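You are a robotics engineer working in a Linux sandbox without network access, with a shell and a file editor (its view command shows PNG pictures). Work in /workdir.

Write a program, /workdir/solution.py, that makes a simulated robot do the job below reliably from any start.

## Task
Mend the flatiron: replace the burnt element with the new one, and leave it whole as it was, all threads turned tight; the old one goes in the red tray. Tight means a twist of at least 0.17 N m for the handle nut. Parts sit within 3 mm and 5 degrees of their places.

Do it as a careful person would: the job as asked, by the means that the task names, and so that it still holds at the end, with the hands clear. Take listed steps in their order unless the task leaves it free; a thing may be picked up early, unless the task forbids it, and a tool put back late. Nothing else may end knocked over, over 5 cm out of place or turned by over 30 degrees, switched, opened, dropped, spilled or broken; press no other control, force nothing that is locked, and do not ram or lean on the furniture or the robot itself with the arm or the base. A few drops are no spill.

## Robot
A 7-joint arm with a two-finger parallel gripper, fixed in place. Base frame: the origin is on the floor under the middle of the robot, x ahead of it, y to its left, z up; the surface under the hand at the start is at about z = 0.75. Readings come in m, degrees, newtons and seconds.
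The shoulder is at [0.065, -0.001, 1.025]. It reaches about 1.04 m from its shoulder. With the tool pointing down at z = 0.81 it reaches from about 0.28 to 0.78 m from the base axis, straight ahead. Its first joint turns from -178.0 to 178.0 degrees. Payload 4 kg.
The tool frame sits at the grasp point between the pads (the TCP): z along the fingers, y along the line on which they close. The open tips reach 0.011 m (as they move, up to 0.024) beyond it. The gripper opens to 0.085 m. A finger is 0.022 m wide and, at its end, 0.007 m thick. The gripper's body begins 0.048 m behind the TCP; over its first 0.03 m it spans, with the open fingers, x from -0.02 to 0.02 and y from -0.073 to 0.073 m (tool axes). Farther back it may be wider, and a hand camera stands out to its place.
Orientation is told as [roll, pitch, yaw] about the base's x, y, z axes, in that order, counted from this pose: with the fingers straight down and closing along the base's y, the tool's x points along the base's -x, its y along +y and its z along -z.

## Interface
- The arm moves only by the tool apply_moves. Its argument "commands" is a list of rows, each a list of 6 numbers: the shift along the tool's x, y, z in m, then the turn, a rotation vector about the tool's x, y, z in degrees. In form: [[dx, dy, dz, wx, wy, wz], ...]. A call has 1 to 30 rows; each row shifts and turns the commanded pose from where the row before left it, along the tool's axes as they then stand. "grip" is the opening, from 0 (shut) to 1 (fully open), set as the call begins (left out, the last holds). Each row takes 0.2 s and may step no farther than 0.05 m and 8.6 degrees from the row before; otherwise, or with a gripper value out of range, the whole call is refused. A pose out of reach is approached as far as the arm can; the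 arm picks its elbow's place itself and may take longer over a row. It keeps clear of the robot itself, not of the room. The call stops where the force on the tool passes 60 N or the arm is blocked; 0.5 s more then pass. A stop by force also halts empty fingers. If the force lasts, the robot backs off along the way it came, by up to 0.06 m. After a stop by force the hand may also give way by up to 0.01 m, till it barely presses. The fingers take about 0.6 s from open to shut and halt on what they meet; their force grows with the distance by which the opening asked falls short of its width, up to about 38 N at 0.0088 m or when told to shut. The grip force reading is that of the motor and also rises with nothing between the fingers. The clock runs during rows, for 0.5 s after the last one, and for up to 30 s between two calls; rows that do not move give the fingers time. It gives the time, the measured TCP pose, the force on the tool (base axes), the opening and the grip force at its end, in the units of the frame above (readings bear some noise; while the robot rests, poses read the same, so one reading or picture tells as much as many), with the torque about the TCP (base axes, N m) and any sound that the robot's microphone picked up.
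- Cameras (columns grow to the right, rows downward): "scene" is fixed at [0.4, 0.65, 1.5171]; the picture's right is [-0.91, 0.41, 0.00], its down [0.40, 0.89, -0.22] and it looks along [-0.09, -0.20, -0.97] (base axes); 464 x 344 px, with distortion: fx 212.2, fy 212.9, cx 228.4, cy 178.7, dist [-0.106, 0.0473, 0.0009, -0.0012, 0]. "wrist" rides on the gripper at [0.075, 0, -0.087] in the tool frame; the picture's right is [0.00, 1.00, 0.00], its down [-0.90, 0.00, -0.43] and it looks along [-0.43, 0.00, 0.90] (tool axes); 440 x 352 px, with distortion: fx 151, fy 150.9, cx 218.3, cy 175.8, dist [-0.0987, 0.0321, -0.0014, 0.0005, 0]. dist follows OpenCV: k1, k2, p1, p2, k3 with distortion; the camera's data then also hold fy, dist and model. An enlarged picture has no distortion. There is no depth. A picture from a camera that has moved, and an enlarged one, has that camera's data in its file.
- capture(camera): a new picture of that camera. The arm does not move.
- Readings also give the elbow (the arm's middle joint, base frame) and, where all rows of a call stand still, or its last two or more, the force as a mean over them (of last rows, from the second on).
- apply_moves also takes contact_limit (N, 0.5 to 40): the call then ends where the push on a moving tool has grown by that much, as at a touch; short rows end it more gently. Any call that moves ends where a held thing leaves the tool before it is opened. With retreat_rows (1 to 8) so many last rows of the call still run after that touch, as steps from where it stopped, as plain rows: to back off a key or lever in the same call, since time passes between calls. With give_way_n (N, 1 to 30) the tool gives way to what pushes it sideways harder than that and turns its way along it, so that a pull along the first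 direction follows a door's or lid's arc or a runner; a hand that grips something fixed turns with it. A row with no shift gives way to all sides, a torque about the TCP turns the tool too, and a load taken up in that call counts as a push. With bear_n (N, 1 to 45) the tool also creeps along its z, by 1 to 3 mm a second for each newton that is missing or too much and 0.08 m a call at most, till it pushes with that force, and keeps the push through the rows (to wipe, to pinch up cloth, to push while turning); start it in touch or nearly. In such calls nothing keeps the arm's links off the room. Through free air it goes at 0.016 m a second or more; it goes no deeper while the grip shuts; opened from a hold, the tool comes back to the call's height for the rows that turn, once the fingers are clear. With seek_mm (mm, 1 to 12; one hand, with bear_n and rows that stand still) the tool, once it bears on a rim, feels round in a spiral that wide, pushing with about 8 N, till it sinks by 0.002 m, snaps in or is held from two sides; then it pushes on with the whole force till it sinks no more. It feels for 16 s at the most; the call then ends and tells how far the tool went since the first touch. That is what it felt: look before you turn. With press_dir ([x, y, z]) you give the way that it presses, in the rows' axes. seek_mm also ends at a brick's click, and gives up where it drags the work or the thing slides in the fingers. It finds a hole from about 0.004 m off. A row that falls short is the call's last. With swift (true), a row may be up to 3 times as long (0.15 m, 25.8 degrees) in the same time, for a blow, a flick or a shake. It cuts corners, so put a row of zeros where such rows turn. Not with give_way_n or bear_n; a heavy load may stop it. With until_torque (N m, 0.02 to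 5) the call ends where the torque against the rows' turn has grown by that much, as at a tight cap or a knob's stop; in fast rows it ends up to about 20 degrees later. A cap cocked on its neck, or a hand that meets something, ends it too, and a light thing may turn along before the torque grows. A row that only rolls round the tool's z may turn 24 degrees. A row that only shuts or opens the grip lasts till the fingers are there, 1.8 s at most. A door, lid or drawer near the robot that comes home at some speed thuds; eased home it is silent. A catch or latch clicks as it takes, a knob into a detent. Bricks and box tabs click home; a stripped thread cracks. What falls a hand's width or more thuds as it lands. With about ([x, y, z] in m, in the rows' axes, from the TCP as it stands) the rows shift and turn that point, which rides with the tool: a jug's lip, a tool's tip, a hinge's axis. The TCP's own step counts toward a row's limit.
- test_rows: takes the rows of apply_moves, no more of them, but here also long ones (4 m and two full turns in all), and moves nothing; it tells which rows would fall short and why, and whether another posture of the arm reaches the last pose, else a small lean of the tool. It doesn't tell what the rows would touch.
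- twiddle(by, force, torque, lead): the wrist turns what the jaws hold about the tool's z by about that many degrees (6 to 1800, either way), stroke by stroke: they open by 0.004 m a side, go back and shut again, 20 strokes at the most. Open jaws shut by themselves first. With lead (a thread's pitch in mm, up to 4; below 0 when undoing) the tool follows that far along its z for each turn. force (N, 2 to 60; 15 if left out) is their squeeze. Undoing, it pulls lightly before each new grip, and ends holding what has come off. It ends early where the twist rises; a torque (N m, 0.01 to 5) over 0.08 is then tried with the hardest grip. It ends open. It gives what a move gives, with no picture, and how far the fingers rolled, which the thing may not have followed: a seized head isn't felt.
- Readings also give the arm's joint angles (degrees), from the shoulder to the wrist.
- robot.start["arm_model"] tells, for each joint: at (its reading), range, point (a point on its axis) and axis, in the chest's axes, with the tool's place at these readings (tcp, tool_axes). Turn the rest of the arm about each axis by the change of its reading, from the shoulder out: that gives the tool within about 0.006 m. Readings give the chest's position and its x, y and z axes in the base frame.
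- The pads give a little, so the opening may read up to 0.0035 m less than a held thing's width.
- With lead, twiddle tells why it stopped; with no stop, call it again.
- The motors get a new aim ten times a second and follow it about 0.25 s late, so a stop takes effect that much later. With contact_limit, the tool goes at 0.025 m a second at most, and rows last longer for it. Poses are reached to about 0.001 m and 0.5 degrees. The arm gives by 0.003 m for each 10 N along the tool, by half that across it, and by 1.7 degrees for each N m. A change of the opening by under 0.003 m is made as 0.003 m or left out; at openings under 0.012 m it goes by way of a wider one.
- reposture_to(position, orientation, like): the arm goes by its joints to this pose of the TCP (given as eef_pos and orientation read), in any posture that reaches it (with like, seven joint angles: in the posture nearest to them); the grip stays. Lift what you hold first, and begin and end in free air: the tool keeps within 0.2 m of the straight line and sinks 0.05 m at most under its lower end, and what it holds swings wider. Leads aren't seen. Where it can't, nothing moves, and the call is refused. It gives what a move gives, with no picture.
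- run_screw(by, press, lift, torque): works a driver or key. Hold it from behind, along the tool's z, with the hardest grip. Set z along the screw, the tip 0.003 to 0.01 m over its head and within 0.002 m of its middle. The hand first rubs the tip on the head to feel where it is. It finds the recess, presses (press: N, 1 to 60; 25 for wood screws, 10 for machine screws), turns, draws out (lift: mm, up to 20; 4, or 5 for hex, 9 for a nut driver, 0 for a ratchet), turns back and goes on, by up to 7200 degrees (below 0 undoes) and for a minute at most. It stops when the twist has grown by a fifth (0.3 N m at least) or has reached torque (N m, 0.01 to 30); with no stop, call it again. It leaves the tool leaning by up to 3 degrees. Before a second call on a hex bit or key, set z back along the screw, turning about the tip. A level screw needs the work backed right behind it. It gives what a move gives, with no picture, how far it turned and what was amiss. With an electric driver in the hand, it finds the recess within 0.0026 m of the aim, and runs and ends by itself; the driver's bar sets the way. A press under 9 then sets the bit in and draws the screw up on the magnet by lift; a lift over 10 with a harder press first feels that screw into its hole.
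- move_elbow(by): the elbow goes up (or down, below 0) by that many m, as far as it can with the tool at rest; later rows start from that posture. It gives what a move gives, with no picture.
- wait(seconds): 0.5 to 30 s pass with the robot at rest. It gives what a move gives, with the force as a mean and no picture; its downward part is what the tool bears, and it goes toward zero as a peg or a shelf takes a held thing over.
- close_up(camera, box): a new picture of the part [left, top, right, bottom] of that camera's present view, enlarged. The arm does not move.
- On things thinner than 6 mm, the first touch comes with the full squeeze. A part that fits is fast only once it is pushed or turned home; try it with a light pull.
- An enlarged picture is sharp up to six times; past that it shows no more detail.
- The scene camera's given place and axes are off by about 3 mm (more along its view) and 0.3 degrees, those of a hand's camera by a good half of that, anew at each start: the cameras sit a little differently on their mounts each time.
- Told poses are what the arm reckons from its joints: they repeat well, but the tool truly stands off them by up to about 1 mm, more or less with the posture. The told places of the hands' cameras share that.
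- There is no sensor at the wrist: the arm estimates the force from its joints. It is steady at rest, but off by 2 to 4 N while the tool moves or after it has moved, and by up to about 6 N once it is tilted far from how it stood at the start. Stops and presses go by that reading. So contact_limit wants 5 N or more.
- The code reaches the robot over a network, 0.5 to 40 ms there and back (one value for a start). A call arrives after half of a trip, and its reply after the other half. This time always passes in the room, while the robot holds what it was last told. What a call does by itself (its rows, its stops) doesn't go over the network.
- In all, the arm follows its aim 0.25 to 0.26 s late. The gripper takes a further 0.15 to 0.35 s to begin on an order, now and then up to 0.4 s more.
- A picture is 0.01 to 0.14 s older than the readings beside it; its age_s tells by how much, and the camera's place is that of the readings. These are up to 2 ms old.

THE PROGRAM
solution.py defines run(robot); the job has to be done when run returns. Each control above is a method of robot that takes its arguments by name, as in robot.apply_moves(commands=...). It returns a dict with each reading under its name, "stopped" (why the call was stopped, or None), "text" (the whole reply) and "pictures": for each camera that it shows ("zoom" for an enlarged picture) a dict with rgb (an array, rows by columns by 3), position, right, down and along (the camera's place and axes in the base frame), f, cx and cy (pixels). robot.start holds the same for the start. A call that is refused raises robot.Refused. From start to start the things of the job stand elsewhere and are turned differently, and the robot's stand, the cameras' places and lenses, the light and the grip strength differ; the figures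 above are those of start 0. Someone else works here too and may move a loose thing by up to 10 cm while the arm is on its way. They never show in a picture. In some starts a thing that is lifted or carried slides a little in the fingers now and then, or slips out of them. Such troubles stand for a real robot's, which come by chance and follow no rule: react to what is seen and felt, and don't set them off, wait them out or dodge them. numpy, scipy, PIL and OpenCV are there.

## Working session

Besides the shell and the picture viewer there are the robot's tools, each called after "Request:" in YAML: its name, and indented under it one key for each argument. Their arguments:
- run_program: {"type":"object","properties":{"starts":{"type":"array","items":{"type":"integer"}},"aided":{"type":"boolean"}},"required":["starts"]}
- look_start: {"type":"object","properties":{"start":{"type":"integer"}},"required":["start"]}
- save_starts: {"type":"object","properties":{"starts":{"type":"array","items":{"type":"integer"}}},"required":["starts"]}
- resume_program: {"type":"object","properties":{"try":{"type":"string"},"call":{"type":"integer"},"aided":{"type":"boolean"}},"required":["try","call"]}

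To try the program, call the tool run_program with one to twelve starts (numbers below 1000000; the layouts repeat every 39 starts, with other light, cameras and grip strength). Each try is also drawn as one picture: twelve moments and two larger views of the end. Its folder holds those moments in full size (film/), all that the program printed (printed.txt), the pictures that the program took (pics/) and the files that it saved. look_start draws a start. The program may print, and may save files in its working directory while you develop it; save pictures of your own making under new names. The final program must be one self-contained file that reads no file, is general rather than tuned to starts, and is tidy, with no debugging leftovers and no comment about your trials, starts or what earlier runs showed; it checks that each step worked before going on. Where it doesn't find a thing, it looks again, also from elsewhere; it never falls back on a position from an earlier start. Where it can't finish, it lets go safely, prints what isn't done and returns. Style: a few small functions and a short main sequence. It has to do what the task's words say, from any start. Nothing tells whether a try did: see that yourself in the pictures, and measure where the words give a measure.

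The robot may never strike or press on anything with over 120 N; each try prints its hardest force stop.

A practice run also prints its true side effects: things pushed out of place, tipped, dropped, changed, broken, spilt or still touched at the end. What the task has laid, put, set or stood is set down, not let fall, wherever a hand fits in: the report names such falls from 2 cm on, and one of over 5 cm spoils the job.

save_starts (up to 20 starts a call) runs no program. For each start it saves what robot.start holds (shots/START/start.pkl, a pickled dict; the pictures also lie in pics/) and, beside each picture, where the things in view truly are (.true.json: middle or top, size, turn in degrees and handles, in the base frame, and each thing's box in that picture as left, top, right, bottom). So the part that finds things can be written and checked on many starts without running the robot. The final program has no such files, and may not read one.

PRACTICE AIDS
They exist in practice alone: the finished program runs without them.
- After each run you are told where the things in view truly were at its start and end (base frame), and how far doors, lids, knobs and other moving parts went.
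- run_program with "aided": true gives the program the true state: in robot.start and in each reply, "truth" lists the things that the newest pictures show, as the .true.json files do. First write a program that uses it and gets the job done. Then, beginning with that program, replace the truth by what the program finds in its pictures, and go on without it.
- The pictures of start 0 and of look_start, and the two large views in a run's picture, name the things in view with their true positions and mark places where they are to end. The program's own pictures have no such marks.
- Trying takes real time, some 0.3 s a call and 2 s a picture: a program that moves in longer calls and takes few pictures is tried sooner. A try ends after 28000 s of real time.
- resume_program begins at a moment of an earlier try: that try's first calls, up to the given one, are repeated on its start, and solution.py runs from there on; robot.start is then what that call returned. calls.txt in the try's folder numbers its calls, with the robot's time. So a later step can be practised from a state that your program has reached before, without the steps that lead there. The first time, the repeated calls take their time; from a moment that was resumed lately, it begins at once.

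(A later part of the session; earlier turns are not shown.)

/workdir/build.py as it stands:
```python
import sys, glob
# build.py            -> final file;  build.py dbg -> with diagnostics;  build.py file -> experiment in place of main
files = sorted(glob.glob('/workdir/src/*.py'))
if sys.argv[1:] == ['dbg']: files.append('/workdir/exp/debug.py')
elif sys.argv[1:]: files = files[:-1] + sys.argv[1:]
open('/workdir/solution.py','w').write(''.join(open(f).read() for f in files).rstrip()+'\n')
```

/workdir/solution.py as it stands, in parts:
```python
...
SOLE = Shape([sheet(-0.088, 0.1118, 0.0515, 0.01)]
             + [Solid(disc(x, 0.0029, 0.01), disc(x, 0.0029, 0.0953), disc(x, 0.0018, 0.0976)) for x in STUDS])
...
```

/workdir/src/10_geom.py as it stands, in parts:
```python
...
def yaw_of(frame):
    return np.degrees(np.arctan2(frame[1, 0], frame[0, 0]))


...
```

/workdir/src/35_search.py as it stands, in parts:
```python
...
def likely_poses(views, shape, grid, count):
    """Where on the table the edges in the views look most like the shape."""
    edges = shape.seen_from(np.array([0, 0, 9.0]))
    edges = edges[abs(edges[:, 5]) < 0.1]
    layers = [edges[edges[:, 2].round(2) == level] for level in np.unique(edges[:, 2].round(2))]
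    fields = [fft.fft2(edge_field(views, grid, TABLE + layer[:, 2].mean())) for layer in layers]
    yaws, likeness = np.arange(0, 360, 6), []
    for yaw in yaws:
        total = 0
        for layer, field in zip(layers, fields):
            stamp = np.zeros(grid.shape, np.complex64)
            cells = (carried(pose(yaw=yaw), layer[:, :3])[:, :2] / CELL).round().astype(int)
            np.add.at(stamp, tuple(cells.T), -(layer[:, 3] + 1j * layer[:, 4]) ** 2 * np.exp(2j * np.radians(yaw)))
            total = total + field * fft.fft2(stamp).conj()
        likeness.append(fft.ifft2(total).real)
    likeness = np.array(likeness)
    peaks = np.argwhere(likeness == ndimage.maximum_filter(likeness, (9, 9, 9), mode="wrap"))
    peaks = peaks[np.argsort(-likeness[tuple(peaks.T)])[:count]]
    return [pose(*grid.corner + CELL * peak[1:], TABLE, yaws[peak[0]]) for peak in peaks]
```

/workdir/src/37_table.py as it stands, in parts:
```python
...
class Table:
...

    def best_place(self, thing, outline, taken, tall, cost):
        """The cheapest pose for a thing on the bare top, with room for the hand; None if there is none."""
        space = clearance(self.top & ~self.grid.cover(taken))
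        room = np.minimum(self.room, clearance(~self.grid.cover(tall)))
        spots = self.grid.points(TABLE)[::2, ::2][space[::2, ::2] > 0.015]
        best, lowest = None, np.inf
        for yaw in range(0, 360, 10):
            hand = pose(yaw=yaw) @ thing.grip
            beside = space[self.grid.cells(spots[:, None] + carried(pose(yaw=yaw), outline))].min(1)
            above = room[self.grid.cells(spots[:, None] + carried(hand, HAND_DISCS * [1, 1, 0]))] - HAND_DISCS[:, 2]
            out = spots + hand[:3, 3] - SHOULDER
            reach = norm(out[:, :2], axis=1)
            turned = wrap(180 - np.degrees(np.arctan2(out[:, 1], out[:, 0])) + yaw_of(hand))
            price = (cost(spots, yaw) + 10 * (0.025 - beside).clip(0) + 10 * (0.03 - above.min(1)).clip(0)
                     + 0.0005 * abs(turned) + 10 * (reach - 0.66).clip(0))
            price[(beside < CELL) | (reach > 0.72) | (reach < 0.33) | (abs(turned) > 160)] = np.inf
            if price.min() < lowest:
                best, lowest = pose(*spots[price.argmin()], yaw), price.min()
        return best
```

```bash
cd /workdir && cat src/60_steps.py src/90_main.py exp/debug.py devlib.py mm.py
```

```text
# ---------------------------------------------------------------- steps

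STROKE = 200
PITCH = 0.001
TIGHT = 0.17


def overhead(thing, turned=0):
    """For a thing's place, the hand pose that has the camera over it."""
    return lambda at: at @ thing.middle @ pose(yaw=turned) @ pose(0.04)


def get_bearings(bench):
    """Finds the things, maps the table and calibrates the hand's camera on the iron."""
    arm = bench.arm
    first = [View(picture) for picture in arm.robot.start["pictures"].values()]
    near = bench.search(iron, first[:1], Grid(polar(bearing(arm.hand), 0.4, TABLE), 0.8))
    views = bench.survey([iron, fresh, tray], polar(bearing(arm.hand), 0.6, TABLE) if near is None else near)
    bench.table = Table(views, bench.places[iron], [(bench.shape_of(thing), at) for thing, at in bench.places.items()])
    for _ in range(3):
        views = [bench.locate(iron, overhead(iron, turned)) for turned in (-75, 0, 75)]
        _, score, mount = fit(views, bench.shape_of(iron), bench.places[iron], mount_freedom=MOUNTED)
        if score > SEEN + 0.1:
            arm.mount = mount
            return
    raise Mishap("the pictures of the iron don't agree")


def lower(arm, goal, clear=0.012):
    """Feels its way down to a pose; tells how far over it the hand was stopped."""
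    arm.go(raised(goal, clear))
    arm.go(raised(goal, -0.005), step=0.002, contact_limit=6)
    return arm.hand[2, 3] - goal[2, 3]


def unscrew(bench, nut):
    """Turns a nut back, stroke by stroke, till a light pull takes it off its stud."""
    arm, at = bench.arm, bench.arm.aim
    for stroke in range(24):
        arm.fingers(0)
        if abs(arm.opening - nut.width) > 0.003:
            raise Mishap(f"the fingers missed the {nut.name}")
        arm.roll(STROKE)
        at = raised(at, PITCH * STROKE / 360)
        if stroke >= 7:
            if arm.go(raised(facing(at, STROKE / 2), 0.012), step=0.002, contact_limit=6):
                return
            arm.go(facing(at, STROKE / 2))
        arm.fingers(nut.width + 0.012)
        arm.roll(-STROKE)
        at = nut_in_jaws(arm, nut, at)
    raise Mishap(f"the {nut.name} doesn't come off")


def nut_in_jaws(arm, nut, at):
    """Centres the open jaws on the nut between them."""
    expected = at @ inv(nut.grip)
    view = arm.look(carried(expected, nut.shape.corners))
    seen, score, _ = fit([view], nut.shape, expected, ON_STUD, reach=0.003)
    if score < 0.4:
        raise Mishap(f"the {nut.name} isn't between the jaws")
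    at = pose(*seen[:3, 3], yaw_of(arm.aim)) @ nut.grip
    if norm(at[:3, 3] - arm.aim[:3, 3]) > 0.0005:
        arm.go(at)
    return at


def screw_on(bench, nut):
    """Turns a held nut down its stud till it takes more than the twist that counts as tight."""
    arm, at = bench.arm, bench.arm.aim
    for stroke in range(24):
        turned = twist(arm.aim)
        arm.roll(-STROKE / 2 - turned, until_torque=0.5)
        loaded = arm.twist_felt()
        arm.fingers(nut.width + 0.012)
        bench.held = None
        felt = loaded - arm.twist_felt()
        at = raised(at, -PITCH * (turned - twist(arm.aim)) / 360)
        if felt > TIGHT + 0.03 and at[2, 3] < (bench.places[iron] @ nut.seat @ nut.grip)[2, 3] + 0.0012:
            return
        arm.roll(STROKE / 2 - twist(arm.aim))
        at = nut_in_jaws(arm, nut, at)
        arm.fingers(0)
    raise Mishap(f"the {nut.name} doesn't get tight")


def pick_up(bench, thing):
    arm, mounted = bench.arm, thing in bench.stack
    bench.locate(iron if mounted else thing, overhead(iron if mounted else thing, yaw_of(thing.grip)))
    goal = bench.place_of(thing) @ thing.grip
    if mounted and thing in nuts:
        goal = facing(goal, -STROKE / 2)
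    bench.travel(goal, grip=(thing.width + 0.016) / FULL_OPENING)
    arm.go(raised(goal, 0.025))
    if not arm.go(goal, step=0.005, contact_limit=8):
        raise Mishap(f"the fingers met something by the {thing.name}")
    if mounted and thing in nuts:
        unscrew(bench, thing)
    else:
        arm.fingers(0)
    if abs(arm.opening - thing.width) > 0.004:
        raise Mishap(f"the fingers missed the {thing.name}")
    bench.held, bench.hold = thing, inv(thing.grip)
    if mounted:
        bench.stack.remove(thing)
        free = max(arm.aim[2, 3], TABLE + STUD_TOP + 0.005 + thing.grip[2, 3])
        if not arm.go(at_height(arm.aim, free), step=0.005, contact_limit=12):
            raise Mishap(f"the {thing.name} didn't come off the studs")
    else:
        del bench.places[thing]
    if not arm.go(at_height(arm.aim, bench.carry_height()), step=0.02):
        raise Mishap(f"the {thing.name} didn't come up")
    bench.check_hold()


def let_go(bench):
    arm, thing = bench.arm, bench.held
    at = arm.hand @ bench.hold
    arm.fingers(thing.width + 0.014)
    bench.held = None
    arm.go(at_height(arm.aim, LOOK_HEIGHT), step=0.03)
    return at


def set_down(bench, place):
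    """Sets the held thing down level at a place, lets go and sees that it lies there."""
    thing = bench.held
    bench.travel(place @ inv(bench.hold))
    bench.check_hold()
    goal = place @ inv(bench.hold)
    bench.travel(goal)
    over = lower(bench.arm, goal, min(0.012, bench.carry_height() - goal[2, 3]))
    if abs(over) > 0.004 and not bench.arm.reading["stopped"]:
        raise Mishap(f"the {thing.name} didn't come to rest where it should")
    let_go(bench)
    bench.places[thing] = place
    bench.locate(thing, overhead(thing, yaw_of(thing.grip)))


def parking_places(bench, things):
    """A place on the bare top for each of the things, the larger ones choosing first."""
    taken, tall, places = bench.outlines(bench.places), bench.outlines([iron]), {}
    home = bench.places[iron][:3, 3]
    for thing in sorted(things, key=lambda thing: -len(thing.shape.outline)):
        outline = np.vstack([thing.shape.outline, carried(thing.grip, KNUCKLES)])
        places[thing] = bench.table.best_place(thing, outline, taken, tall, lambda spots, _: norm(spots - home, axis=1) / 2)
        if places[thing] is None:
            raise Mishap(f"no room to lay the {thing.name} down")
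        taken.append(carried(places[thing], outline))
    return places


def park(bench):
    thing = bench.held
    set_down(bench, parking_places(bench, [thing] + [part for part in bench.stack if part is not burnt])[thing])


def aside(bench, goal):
    """The hand pose beside a goal from which the load doesn't hide what lies there."""
    stands = [goal @ pose(0, side * 0.13) for side in (-1, 1)]
    load = carried(bench.hold, bench.held.shape.outline)
    return min(stands, key=lambda at: 10 * bench.table.crowding([at], load) + gap(at, bench.arm.aim)
               + 10 * max(0, radius(at) - 0.68) + abs(twist(at) - twist(goal)) / 300)


def lay_in_tray(bench):
    def place(at):
        return min((at @ pose(yaw=turn) @ pose(-0.012, 0, 0.004) for turn in tray.turns),
                   key=lambda inside: radius(inside @ burnt.grip))
    bench.locate(tray, lambda at: aside(bench, place(at) @ burnt.grip))
    set_down(bench, place(bench.places[tray]))


def put_on(bench):
    """Lowers the held part over the studs onto its seat."""
    arm, thing = bench.arm, bench.held

    def goal(at):
        seat = at @ thing.seat
        if thing in nuts:
            seat = raised(facing(seat, STROKE / 2), 0.0065)
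        return seat @ inv(bench.hold)
    bench.locate(iron, lambda at: goal(at) @ pose(0.03) if thing in nuts else aside(bench, goal(at)))
    bench.travel(goal(bench.places[iron]))
    bench.check_hold()
    seat = goal(bench.places[iron])
    arm.go(at_height(seat, TABLE + STUD_TOP + 0.006 - bench.hold[2, 3]))
    for limit in (6, 9):
        if arm.go(raised(seat, 0.004), step=0.003, contact_limit=limit):
            break
    else:
        raise Mishap(f"the {thing.name} doesn't go over the studs")
    over = lower(arm, seat, 0.004)
    if abs(over) > 0.003:
        raise Mishap(f"the {thing.name} doesn't sit on its seat")
    if thing in nuts:
        screw_on(bench, thing)
        arm.go(at_height(arm.aim, LOOK_HEIGHT))
    else:
        let_go(bench)
    bench.stack.append(thing)
    bench.locate(iron, overhead(iron, 0 if thing in nuts else yaw_of(thing.grip)))


def transfer(bench, thing, put):
    pick_up(bench, thing)
    put(bench)


def place_within_reach(bench):
    """Where the iron has to stand for the hand to work upright all over it; None if it stands so already."""
    at = bench.places[iron]
    farthest = max(radius(at @ part.seat @ part.grip) for part in bench.stack)
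    if farthest < 0.695:
        return None
    taken = bench.outlines(thing for thing in bench.places if thing is not iron)

    def cost(spots, yaw):
        rear = norm((spots + (pose(yaw=yaw) @ burnt.grip)[:3, 3] - SHOULDER)[:, :2], axis=1)
        return 2 * norm(spots - at[:3, 3], axis=1) + abs(wrap(yaw - yaw_of(at))) / 100 + 100 * (rear - 0.685).clip(0)
    return bench.table.best_place(iron, SOLE.outline, taken, [], cost)


def run(robot):
    bench = Bench(robot)
    get_bearings(bench)
    home, nearer = bench.places[iron], place_within_reach(bench)
    if nearer is not None:
        transfer(bench, iron, lambda bench: set_down(bench, nearer))
    for part in (*nuts, handle, hood, plate):
        transfer(bench, part, park)
    transfer(bench, burnt, lay_in_tray)
    for part in (fresh, plate, hood, handle, *nuts):
        transfer(bench, part, put_on)
    if nearer is not None:
        transfer(bench, iron, lambda bench: set_down(bench, home))
    bench.arm.go(at_height(bench.arm.aim, TABLE + 0.3))


# ==== diagnostics (practice only)
import time, functools, traceback, pickle
np.set_printoptions(suppress=True, linewidth=200)
D = dict(arm=None, truth={}, t0=time.time())
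def _mm(a, b): return ' '.join('%.1f' % x for x in six_of(inv(a) @ b) * [1e3, 1e3, 1e3, 1, 1, 1])
def _p(a): return 'None' if a is None else '(%.4f %.4f %.4f y%.1f t%.1f)' % (*a[:3, 3], yaw_of(a), tilt_of(a))
def _now(): return '%6.1f #%d' % (D['arm'].reading['clock'], D['n']) if D['arm'] else ''
class _Robot:
    def __init__(s, r): s._r = r; s.start = r.start; s.Refused = r.Refused; D['n'] = 0
    def __getattr__(s, name):
        f = getattr(s._r, name)
        def call(**kw):
            r = f(**kw); D['n'] += 1
            if r.get('truth'): D['truth'] = r['truth']
            if 'eef_pos' in r:
                o = {k: v for k, v in kw.items() if k not in ('commands', 'position', 'orientation', 'like')}
                line = '%s #%d %s n%d %s p%s o%s F%s M%s w%s q3 %s q7 %s %s %s' % (r['clock'], D['n'], name, len(kw.get('commands', [])), o, r['eef_pos'], r['orientation'], r['force'], r['wrist_torque'], r['opening'], r['joint angles'][2], r['joint angles'][6], r['stopped'] or '', r.get('sound', ''))
                D['log'].write(line + '\n')
                if r.get('sound') or (r['stopped'] and 'contact_limit' not in kw) or 'left' in str(r['stopped']): print('   !!', line)
            else: D['log'].write('#%d %s %s\n' % (D['n'], name, kw))
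            D['log'].flush()
            return r
        return call
def _wrap(owner, name, after=None, before=None):
    f = owner[name] if isinstance(owner, dict) else getattr(owner, name)
    @functools.wraps(f)
    def g(*a, **k):
        if before: before(*a, **k)
        r = f(*a, **k)
        if after: after(r, *a, **k)
        return r
    if isinstance(owner, dict): owner[name] = g
    else: setattr(owner, name, g)
G = globals()
def _fit(r, views, shape, start, freedom=FLAT, reach=0.005, **k):
    if reach >= 0.008: return
    kind = [n for n, v in G.items() if v is freedom and n.isupper()]
    print(_now(), '     fit', kind, 'score %.2f' % r[1], 'moved', _mm(start, r[0]), _p(r[0]), 'mount ' + _mm(np.eye(4), r[2]) if k else '')
    D['fits'].append((D['n'], kind, start, r[0], r[1], D['arm'].mount, D['arm'].opening, D['bench'].held and D['bench'].held.name, D['bench'].hold, [p.name for p in D['bench'].stack]))
_wrap(G, 'fit', _fit)
_wrap(Bench, '__init__', lambda r, s, robot: D.update(arm=s.arm, bench=s))
_wrap(Bench, 'search', lambda r, s, t, *a, **k: print(_now(), '  search', t.name, _p(r)))
_wrap(Bench, 'check_hold', lambda r, s: print(_now(), '  hold', s.held.name, _mm(inv(s.held.grip), s.hold), s.arm.opening))
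_wrap(Arm, 'twist_felt', lambda r, s: print(_now(), '     Mz', r, s.opening, 'z', s.reading['eef_pos'][2], 'F', s.reading['force']))
_wrap(G, 'lower', lambda r, *a: print(_now(), '  lowered: over %.1f' % (r * 1e3), D['arm'].reading['force'], bool(D['arm'].reading['stopped'])))
_wrap(Mishap, '__init__', lambda r, s, *a: print(_now(), 'MISHAP', a, [(t['name'], t.get('centre'), t.get('yaw'), t.get('tilt')) for t in D['truth']]))
for _n in ('pick_up', 'set_down', 'put_on', 'unscrew', 'screw_on'):
    _wrap(G, _n, before=lambda b, *a, n=_n, **k: print(_now(), n.upper(), *[x.name if isinstance(x, Thing) else _p(x) for x in a], b.held and b.held.name, 'real %.0f' % (time.time() - D['t0'])))
_run = run
def run(robot):
    import sys, io
    D['log'] = open('moves.txt', 'w'); D['fits'] = []
    out = sys.stdout; sys.stdout = f = open('log.txt', 'w', buffering=1)
    try: _run(_Robot(robot))
    except Exception: traceback.print_exc(file=f)
    finally:
        sys.stdout = out; f.close()
        b = D.get('bench')
        pickle.dump(dict(fits=D['fits'], table=b and b.table and vars(b.table) | {'grid': vars(b.table.grid)}), open('state.pkl', 'wb'))
        L = open('log.txt').read().splitlines()
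        for l in [l for l in L[:-3] if 'MISHAP' in l or '!!' in l][:6] + L[-3:]: print(l[:230])
import json, glob, pickle, time, sys, os
for f in sorted(glob.glob('/workdir/src/[0-8]*.py')): exec(compile(open(f).read(), f, 'exec'))
from dev import load
TO_CAM = np.eye(4); TO_CAM[:3,:3]=np.array([[0,1,0],[0.9028,0,0.43],[0.43,0,-0.9028]]).T; TO_CAM[:3,3]=[-0.075,0,0.0867]
def mkview(f, opening=0.085, mount=np.eye(4)):
    v = View(load(f), mount)
    if 'scene' not in f:
        v.hand = v.camera @ inv(mount) @ inv(TO_CAM); v.block(hand_shape(opening), v.hand)
    return v
def layout(s):
    t={}
    for c in ('scene','wrist'):
        for x in json.load(open(f'/workdir/shots/{s%39}/pics/000_{c}.true.json'))['things']: t[x['name']]=x
    h=t['iron handle']; e=t['new element']; r=t['red tray']
    return dict(iron=pose(*h['centre'][:2],TABLE,t['iron hood']['yaw']), element=pose(*e['centre'][:2],TABLE,e['yaw'])@pose(-0.006), tray=pose(*(r.get('top') or r['centre'])[:2],TABLE,r['yaw']+90))
def draw(view, items, sc=2):
    im = cv2.resize(view.rgb[...,::-1].astype(np.uint8), None, fx=sc, fy=sc, interpolation=cv2.INTER_CUBIC)
    for shape, at in items:
        e = view.edges_of(shape, at)
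        if not len(e): continue
        n, off, w = view.match(e, at, view.camera, 1.5)
        for (u,v),o,ww in zip(view.project(carried(at,e[:,:3])),off,w):
            cv2.circle(im,(int((u+.5)*sc*16-8),int((v+.5)*sc*16-8)),14,(0,255,0) if ww>0 and abs(o)<1.2 else (0,0,255),-1,cv2.LINE_AA,4)
    return im
def grid(ims, cols, f='view/a.png'):
    ims=[np.dstack([i]*3) if i.ndim==2 else i for i in ims]; ims=[np.clip(i,0,255).astype(np.uint8) for i in ims]
    H=max(i.shape[0] for i in ims); W=max(i.shape[1] for i in ims)
    ims=[cv2.copyMakeBorder(i,0,H-i.shape[0],0,W-i.shape[1],0) for i in ims]
    while len(ims)%cols: ims.append(np.zeros_like(ims[0]))
    cv2.imwrite(f,np.vstack([np.hstack(ims[i:i+cols]) for i in range(0,len(ims),cols)]))
def mm(a,b): return (six_of(inv(a)@b)*[1e3,1e3,1e3,1,1,1]).round(1)
np.set_printoptions(suppress=True, linewidth=170)

WHOLE=joined([(SOLE,pose()),(HOOD,pose(z=.0105)),(HANDLE,pose(z=.039))]+[(NUT,pose(x,0,.089)) for x in STUDS])
import sys, cv2, numpy as np, os
# mm.py out cols scale files...
out, cols, sc = sys.argv[1], int(sys.argv[2]), float(sys.argv[3])
ims=[]
for f in sys.argv[4:]:
    im=cv2.imread(f); im=cv2.resize(im,None,fx=sc,fy=sc,interpolation=cv2.INTER_CUBIC if sc>1 else cv2.INTER_AREA)
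    cv2.putText(im,os.path.basename(f)[:-4],(3,14),0,0.45,(0,255,255),1); ims.append(im)
H=max(i.shape[0] for i in ims); W=max(i.shape[1] for i in ims)
ims=[cv2.copyMakeBorder(i,0,H-i.shape[0],0,W-i.shape[1],0) for i in ims]
while len(ims)%cols: ims.append(np.zeros_like(ims[0]))
cv2.imwrite(out,np.vstack([np.hstack(ims[i:i+cols]) for i in range(0,len(ims),cols)]))
```

View /workdir/start0/pics/000_scene.png

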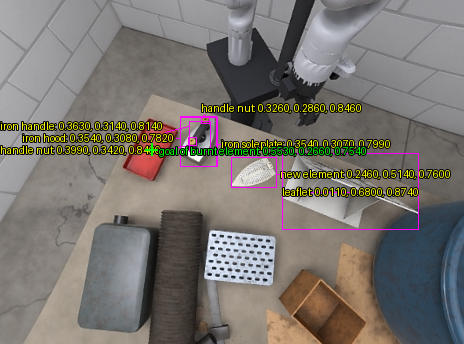

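```bash
cd /workdir && cat t7.py && cat tab.py && python3 tab.py | head -60; cat shots/0/pics/000_scene.true.json | head -c 4000; nproc
```

```text
from devlib import *
ims=[]
class R: pass
for d in sorted(glob.glob('runs/017_start*')):
    s=int(d.split('start')[1]); vs=[mkview(f) for f in sorted(glob.glob(d+'/pics/*zoom.png'))]
    L=layout(s); t=time.time(); R.start=pickle.load(open(f'shots/{s%39}/start.pkl','rb')); b=Bench(R)
    g=Grid(L['iron'],0.64); ws=[g.laid_out(v,TABLE) for v in vs]; mos=(sum(a*w[...,None] for a,w in ws)/(sum(w for a,w in ws)[...,None]+1e-9)/16)**2
    b.places={iron:L['iron'],fresh:L['element'],tray:L['tray']}
    T=b.table=Table(vs,L['iron'],[(b.shape_of(k),v) for k,v in b.places.items()])
    n=place_within_reach(b)
    if n is not None: b.places[iron]=n
    P=parking_places(b,[*nuts,handle,hood,plate]); print(s,round(time.time()-t,1), None if n is None else mm(L['iron'],n))
    im=mos[...,::-1].copy(); im[~T.open]=im[~T.open]*.6+[0,0,100]; im=cv2.resize(im,None,fx=2,fy=2)
    px=lambda p:np.int32((p[:,:2]-g.corner)/CELL*2+.5)[:,::-1]
    for th,at in list(P.items())+[(iron,b.places[iron])]:
        cv2.polylines(im,[px(carried(at,th.shape.outline))],True,(255,0,0),1)
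        if th is not iron:
            for x,y,r in HAND_DISCS[1:]: cv2.line(im,*[tuple(map(int,q)) for q in px(carried(at@th.grip,np.array([[0,0,0],[x,y,0]])))],(0,160,0),1)
    ims.append(im[60:560,80:560])
grid(ims,4)
import pickle, numpy as np, json
for s in range(39):
    d=pickle.load(open(f'shots/{s}/start.pkl','rb'))
    t={}
    for c in ('scene','wrist'):
        for x in json.load(open(f'shots/{s}/pics/000_{c}.true.json'))['things']:
            t[x['name']]=x
    f=lambda k:(lambda x:'%.2f,%.2f r%.2f y%4d'%(*x.get('centre',x.get('top'))[:2],np.hypot(*x.get('centre',x.get('top'))[:2]),x['yaw']))(t[k]) if k in t else '-'
    print(s,np.round(d['eef_pos'],2),'I',f('iron hood'),'N',f('new element'),'T',f('red tray'),'L',f('leaflet'), [k for k in t if k not in ('iron hood','new element','red tray','leaflet','iron soleplate','iron handle','handle nut')], t['iron soleplate']['foot_top_z'][0])
0 [0.13 0.44 1.03] I 0.35,0.31 r0.47 y-142 N 0.25,0.51 r0.57 y   3 T 0.55,0.27 r0.61 y 134 L 0.01,0.68 r0.68 y -46 [] 0.75
1 [0.45 0.02 1.08] I 0.52,0.31 r0.61 y-137 N 0.42,0.46 r0.62 y 175 T 0.75,0.28 r0.80 y 145 L - [] 0.75
2 [0.46 0.03 1.11] I 0.34,0.38 r0.51 y 165 N 0.07,0.53 r0.53 y -50 T 0.57,0.23 r0.61 y -35 L - [] 0.75
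3 [0.03 0.38 1.07] I 0.48,0.40 r0.63 y-117 N 0.29,0.50 r0.58 y 106 T 0.67,0.32 r0.74 y 133 L - [] 0.75
4 [0.04 0.37 1.11] I 0.52,0.46 r0.70 y-128 N 0.32,0.53 r0.61 y -37 T 0.70,0.30 r0.76 y 101 L - [] 0.75
5 [ 0.46 -0.03  1.1 ] I 0.48,0.43 r0.65 y-123 N 0.29,0.54 r0.62 y  62 T 0.66,0.33 r0.74 y 139 L - [] 0.75
6 [ 0.46 -0.01  1.07] I 0.48,0.41 r0.63 y-121 N 0.33,0.54 r0.64 y  62 T 0.69,0.30 r0.75 y 131 L - [] 0.75
7 [0.35 0.23 1.1 ] I 0.40,0.37 r0.55 y 163 N 0.20,0.47 r0.51 y  43 T 0.61,0.27 r0.67 y -38 L - [] 0.75
8 [0.28 0.38 1.04] I 0.52,0.45 r0.69 y-133 N 0.29,0.43 r0.52 y 148 T 0.67,0.26 r0.72 y 151 L 0.30,0.67 r0.73 y -41 [] 0.75
9 [0.45 0.32 1.03] I 0.46,0.48 r0.66 y-169 N 0.30,0.58 r0.66 y  62 T 0.60,0.33 r0.69 y -51 L - [] 0.75
10 [0.43 0.16 1.11] I 0.47,0.51 r0.70 y-102 N 0.34,0.66 r0.74 y  15 T 0.66,0.34 r0.74 y 136 L - [] 0.75
11 [0.08 0.37 1.13] I 0.53,0.44 r0.69 y-144 N 0.36,0.57 r0.68 y  52 T 0.67,0.31 r0.74 y 147 L - [] 0.75
12 [0.03 0.43 1.09] I 0.43,0.44 r0.61 y-173 N 0.31,0.56 r0.64 y  50 T 0.53,0.23 r0.58 y 123 L 0.11,0.79 r0.80 y -43 [] 0.75
13 [0.28 0.37 1.1 ] I 0.56,0.43 r0.71 y-168 N 0.38,0.54 r0.66 y -51 T 0.78,0.33 r0.85 y 143 L - [] 0.75
14 [0.32 0.32 1.04] I 0.45,0.44 r0.63 y-173 N 0.17,0.48 r0.51 y 167 T 0.59,0.26 r0.64 y -49 L - [] 0.75
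15 [0.46 0.29 1.04] I 0.59,0.38 r0.70 y-154 N 0.40,0.46 r0.61 y  -6 T 0.72,0.24 r0.76 y -54 L - [] 0.75
16 [0.25 0.28 1.13] I 0.51,0.43 r0.67 y-141 N 0.28,0.57 r0.64 y -43 T 0.64,0.32 r0.71 y 126 L - [] 0.75
17 [0.34 0.31 1.09] I 0.50,0.42 r0.65 y-107 N 0.20,0.55 r0.58 y 117 T 0.71,0.28 r0.77 y 122 L - [] 0.75
18 [0.46 0.3  1.03] I 0.51,0.42 r0.66 y-126 N 0.30,0.54 r0.62 y -39 T 0.65,0.29 r0.72 y -50 L - [] 0.75
19 [0.16 0.39 1.12] I 0.57,0.42 r0.71 y-128 N 0.46,0.53 r0.70 y  15 T 0.74,0.32 r0.81 y 114 L - [] 0.75
20 [0.45 0.11 1.12] I 0.52,0.27 r0.58 y-121 N 0.34,0.34 r0.49 y   3 T 0.72,0.18 r0.74 y 113 L - [] 0.75
21 [0.14 0.35 1.09] I 0.47,0.24 r0.52 y-164 N 0.17,0.43 r0.46 y 126 T 0.71,0.14 r0.72 y 136 L 0.27,0.58 r0.63 y -45 [] 0.75
22 [0.11 0.45 1.03] I 0.45,0.44 r0.63 y-104 N 0.39,0.68 r0.79 y 113 T 0.66,0.34 r0.74 y 139 L - [] 0.75
23 [0.3  0.35 1.1 ] I 0.51,0.39 r0.64 y-172 N 0.21,0.56 r0.59 y -34 T 0.69,0.29 r0.75 y 136 L - [] 0.75
24 [0.22 0.3  1.13] I 0.53,0.30 r0.61 y-133 N 0.39,0.40 r0.56 y   8 T 0.66,0.15 r0.68 y 129 L 0.22,0.61 r0.65 y -37 [] 0.75
25 [-0.04  0.37  1.08] I 0.41,0.52 r0.66 y -88 N 0.18,0.60 r0.63 y -46 T 0.58,0.37 r0.69 y 150 L - [] 0.75
26 [0.32 0.32 1.1 ] I 0.44,0.48 r0.66 y-102 N 0.15,0.60 r0.61 y -74 T 0.59,0.30 r0.67 y -48 L - [] 0.75
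27 [0.52 0.16 1.09] I 0.52,0.42 r0.67 y-123 N 0.36,0.52 r0.63 y -48 T 0.61,0.26 r0.67 y -44 L - [] 0.75
28 [0.24 0.29 1.11] I 0.56,0.43 r0.71 y-138 N 0.22,0.60 r0.63 y 123 T 0.73,0.34 r0.80 y 134 L - [] 0.75
29 [0.48 0.25 1.08] I 0.59,0.38 r0.70 y 165 N 0.32,0.51 r0.60 y -28 T 0.73,0.18 r0.75 y -34 L - [] 0.75
30 [0.55 0.16 1.05] I 0.53,0.33 r0.63 y-172 N 0.39,0.42 r0.57 y-140 T 0.69,0.19 r0.72 y -41 L - [] 0.75
31 [0.08 0.37 1.1 ] I 0.47,0.47 r0.66 y-132 N 0.26,0.54 r0.60 y 169 T 0.60,0.35 r0.69 y 132 L - [] 0.75
32 [0.48 0.07 1.04] I 0.33,0.31 r0.45 y -80 N 0.13,0.50 r0.52 y -46 T 0.54,0.19 r0.58 y -38 L - [] 0.75
33 [0.45 0.09 1.06] I 0.43,0.44 r0.62 y-171 N 0.16,0.52 r0.55 y -54 T 0.59,0.32 r0.67 y -36 L - [] 0.75
34 [0.26 0.27 1.12] I 0.43,0.46 r0.62 y-107 N 0.11,0.54 r0.55 y 170 T 0.54,0.24 r0.59 y 100 L - [] 0.75
35 [0.51 0.01 1.06] I 0.45,0.39 r0.60 y-117 N 0.23,0.53 r0.57 y -58 T 0.74,0.23 r0.77 y -55 L - [] 0.75
36 [0.39 0.22 1.09] I 0.60,0.30 r0.67 y-126 N 0.45,0.41 r0.61 y 179 T 0.82,0.25 r0.86 y 130 L - [] 0.75
37 [0.25 0.37 1.07] I 0.53,0.41 r0.67 y -87 N 0.31,0.49 r0.58 y -49 T 0.75,0.28 r0.81 y 136 L 0.35,0.73 r0.81 y -45 [] 0.75
38 [0.05 0.46 1.04] I 0.39,0.42 r0.57 y-177 N 0.22,0.52 r0.57 y  22 T 0.54,0.22 r0.58 y 137 L 0.02,0.69 r0.69 y -44 [] 0.75
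{"time_s": 0.0, "things": [{"name": "iron soleplate", "centre": [0.354, 0.307, 0.799], "size": [0.2, 0.104, 0.098], "yaw": -142.0, "tilt": 0, "foot_top_z": [0.75, 0.847], "box": [180, 117, 217, 166]}, {"name": "iron hood", "centre": [0.354, 0.308, 0.782], "size": [0.197, 0.102, 0.042], "yaw": -142.0, "tilt": 0, "foot_top_z": [0.76, 0.803], "box": [180, 116, 216, 166]}, {"name": "iron handle", "centre": [0.363, 0.314, 0.814], "size": [0.12, 0.024, 0.05], "yaw": -142.0, "tilt": 0, "foot_top_z": [0.789, 0.839], "box": [189, 121, 210, 151]}, {"name": "new element", "centre": [0.246, 0.514, 0.76], "size": [0.168, 0.082, 0.02], "yaw": 3.0, "tilt": 0, "foot_top_z": [0.75, 0.77], "box": [231, 157, 276, 187]}, {"name": "handle nut", "centre": [0.399, 0.342, 0.846], "size": [0.025, 0.025, 0.014], "yaw": -142.0, "tilt": 0, "foot_top_z": [0.839, 0.853], "box": [188, 137, 196, 145]}, {"name": "handle nut", "centre": [0.326, 0.286, 0.846], "size": [0.025, 0.025, 0.014], "yaw": -142.0, "tilt": 0, "foot_top_z": [0.839, 0.853], "box": [201, 116, 209, 123]}, {"name": "red tray", "top": [0.553, 0.266, 0.754], "size": [0.12, 0.21], "yaw": 134.0}, {"name": "leaflet", "centre": [0.011, 0.68, 0.874], "size": [0.3, 0.183, 0.248], "yaw": -46.0, "tilt": 0, "foot_top_z": [0.75, 0.998], "box": [282, 153, 418, 229]}]}2
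```

```bash
cd /workdir && python3 - <<'E'
import re
s=open('src/37_table.py').read()
s=s.replace("def best_place(self, thing, outline, taken, tall, cost):","def best_place(self, thing, outline, taken, tall, cost, yaws=range(0, 360, 10)):")
s=s.replace("for yaw in range(0, 360, 10):","for yaw in yaws:")
s=s.replace("10 * (0.025 - beside).clip(0) + 10 * (0.03 - above.min(1)).clip(0)","300 * (0.035 - beside).clip(0) ** 2 + 300 * (0.04 - above.min(1)).clip(0) ** 2\n                    ")
s=s.replace("\n                    \n","\n")
open('src/37_table.py','w').write(s)
s=open('src/60_steps.py').read()
s=s.replace("norm(spots - home, axis=1) / 2)","norm(spots - home, axis=1) / 3)")
s=s.replace("return bench.table.best_place(iron, SOLE.outline, taken, [], cost)","return bench.table.best_place(iron, SOLE.outline, taken, [], cost, yaw_of(at) + np.arange(-20, 21, 5))")
open('src/60_steps.py','w').write(s)
E
sed -n 50,62p src/37_table.py; python3 t7.py
```

```text
            beside = space[self.grid.cells(spots[:, None] + carried(pose(yaw=yaw), outline))].min(1)
            above = room[self.grid.cells(spots[:, None] + carried(hand, HAND_DISCS * [1, 1, 0]))] - HAND_DISCS[:, 2]
            out = spots + hand[:3, 3] - SHOULDER
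            reach = norm(out[:, :2], axis=1)
            turned = wrap(180 - np.degrees(np.arctan2(out[:, 1], out[:, 0])) + yaw_of(hand))
            price = (cost(spots, yaw) + 300 * (0.035 - beside).clip(0) ** 2 + 300 * (0.04 - above.min(1)).clip(0) ** 2
                     + 0.0005 * abs(turned) + 10 * (reach - 0.66).clip(0))
            price[(beside < CELL) | (reach > 0.72) | (reach < 0.33) | (abs(turned) > 160)] = np.inf
            if price.min() < lowest:
                best, lowest = pose(*spots[price.argmin()], yaw), price.min()
        return best


39 1.2 None
40 1.0 None
41 1.1 None
44 1.2 None
47 0.9 [ 56.1 -13.3   0.    0.    0.   -0. ]
52 1.5 [ 36.3  16.8   0.    0.    0.  -15. ]
55 0.9 [22.5  2.4  0.   0.   0.  -0. ]
59 1.0 None
60 1.1 None
63 1.0 None
71 1.2 None
75 1.1 None
```

View /workdir/view/a.png

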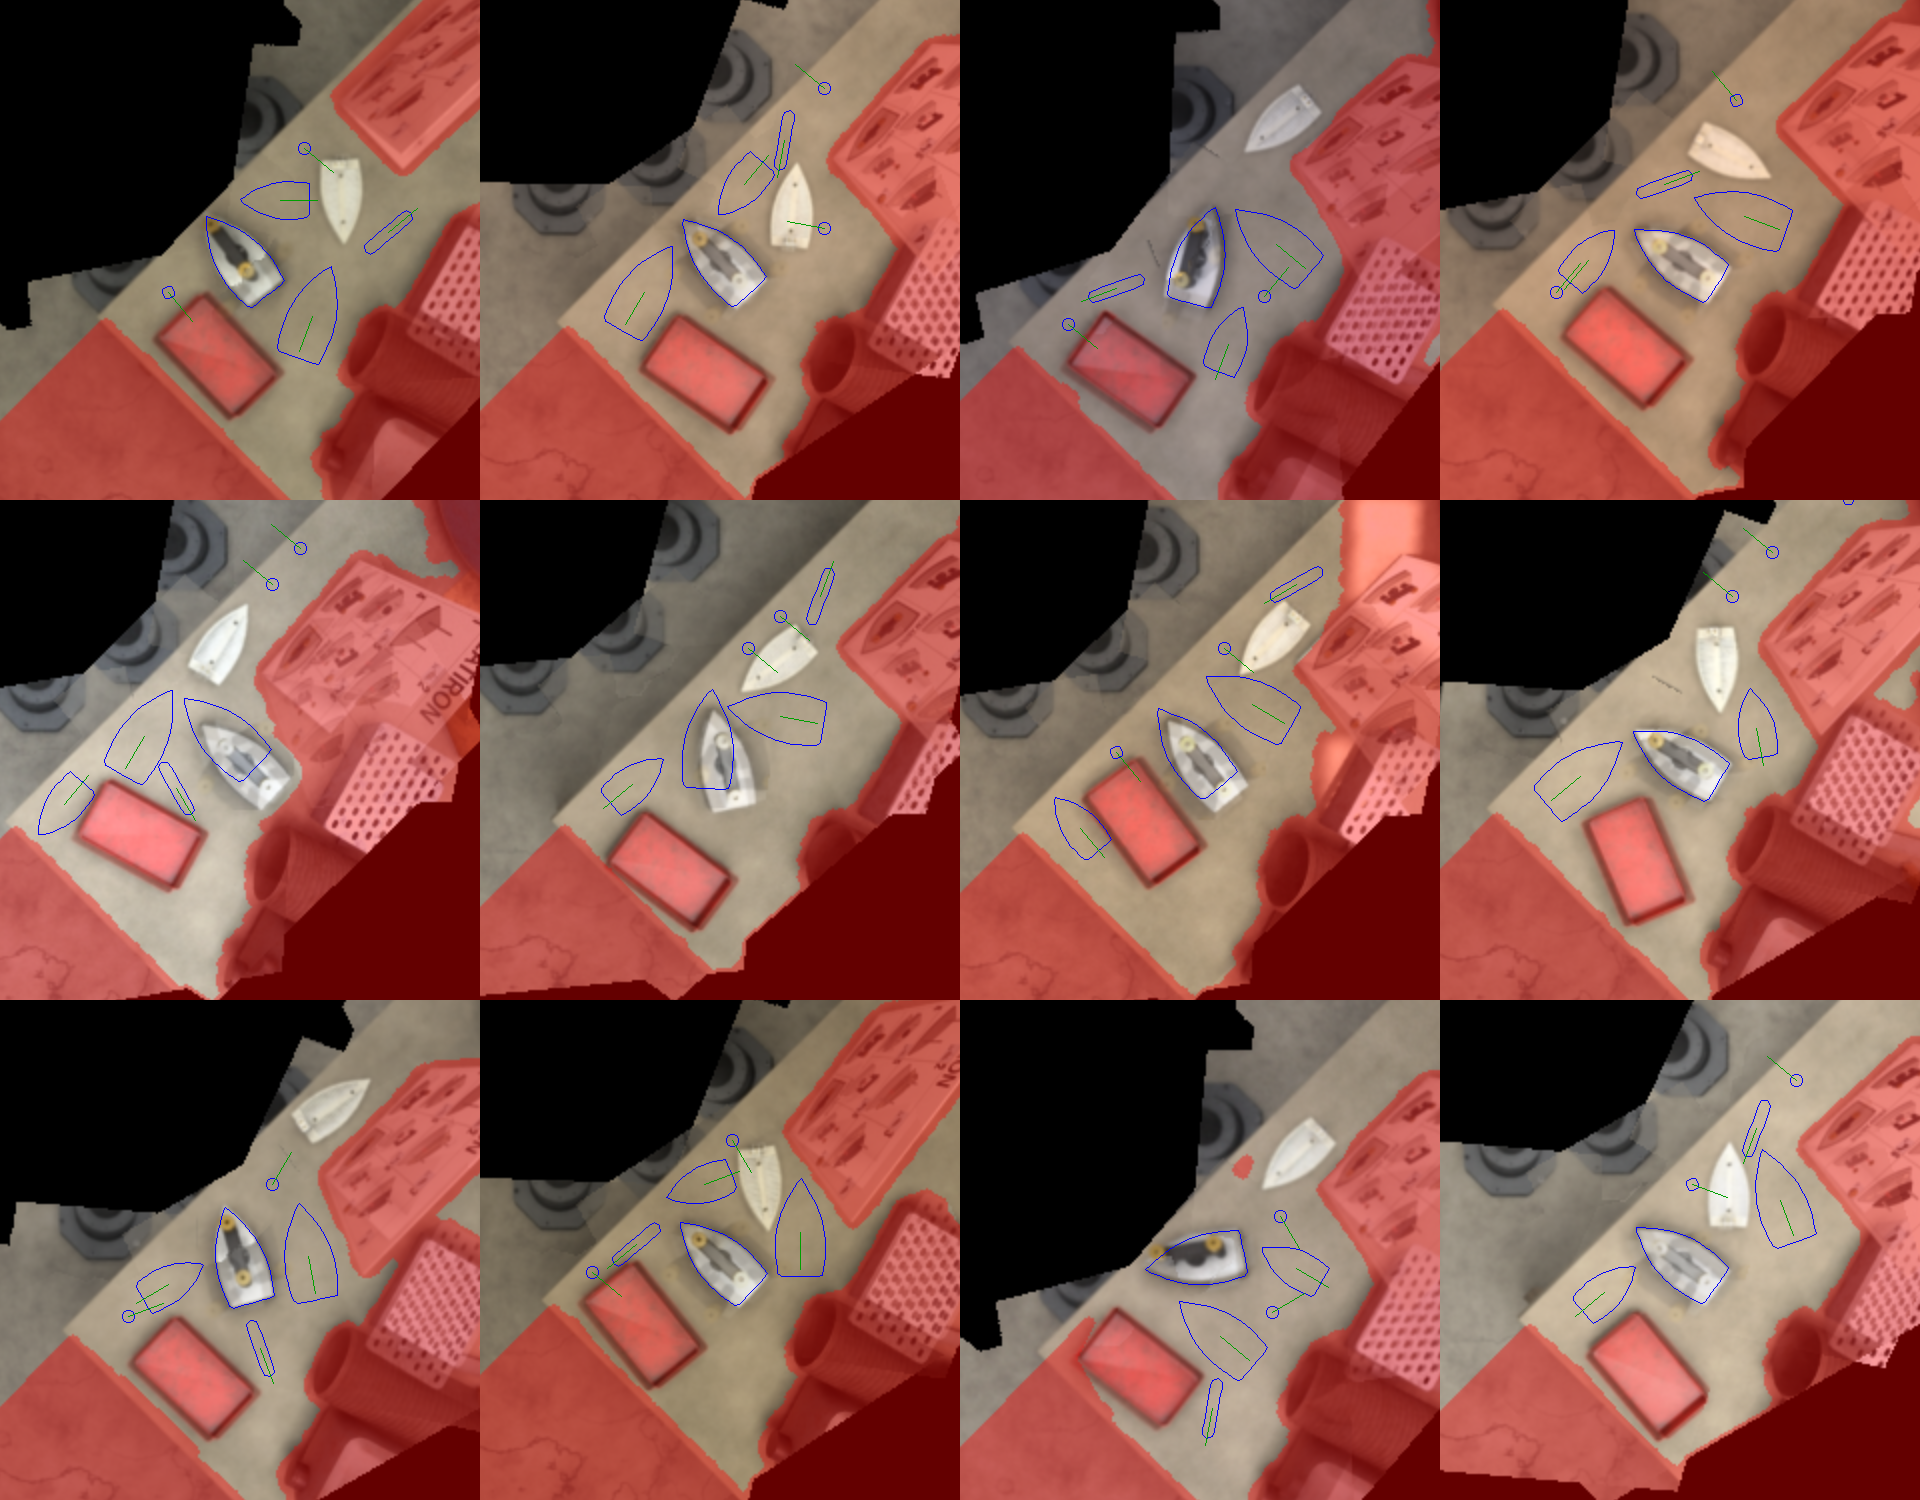

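```bash
cd /workdir && python3 build.py dbg && python3 -c "import ast;ast.parse(open('solution.py').read())"
```

```text
(no output)
```

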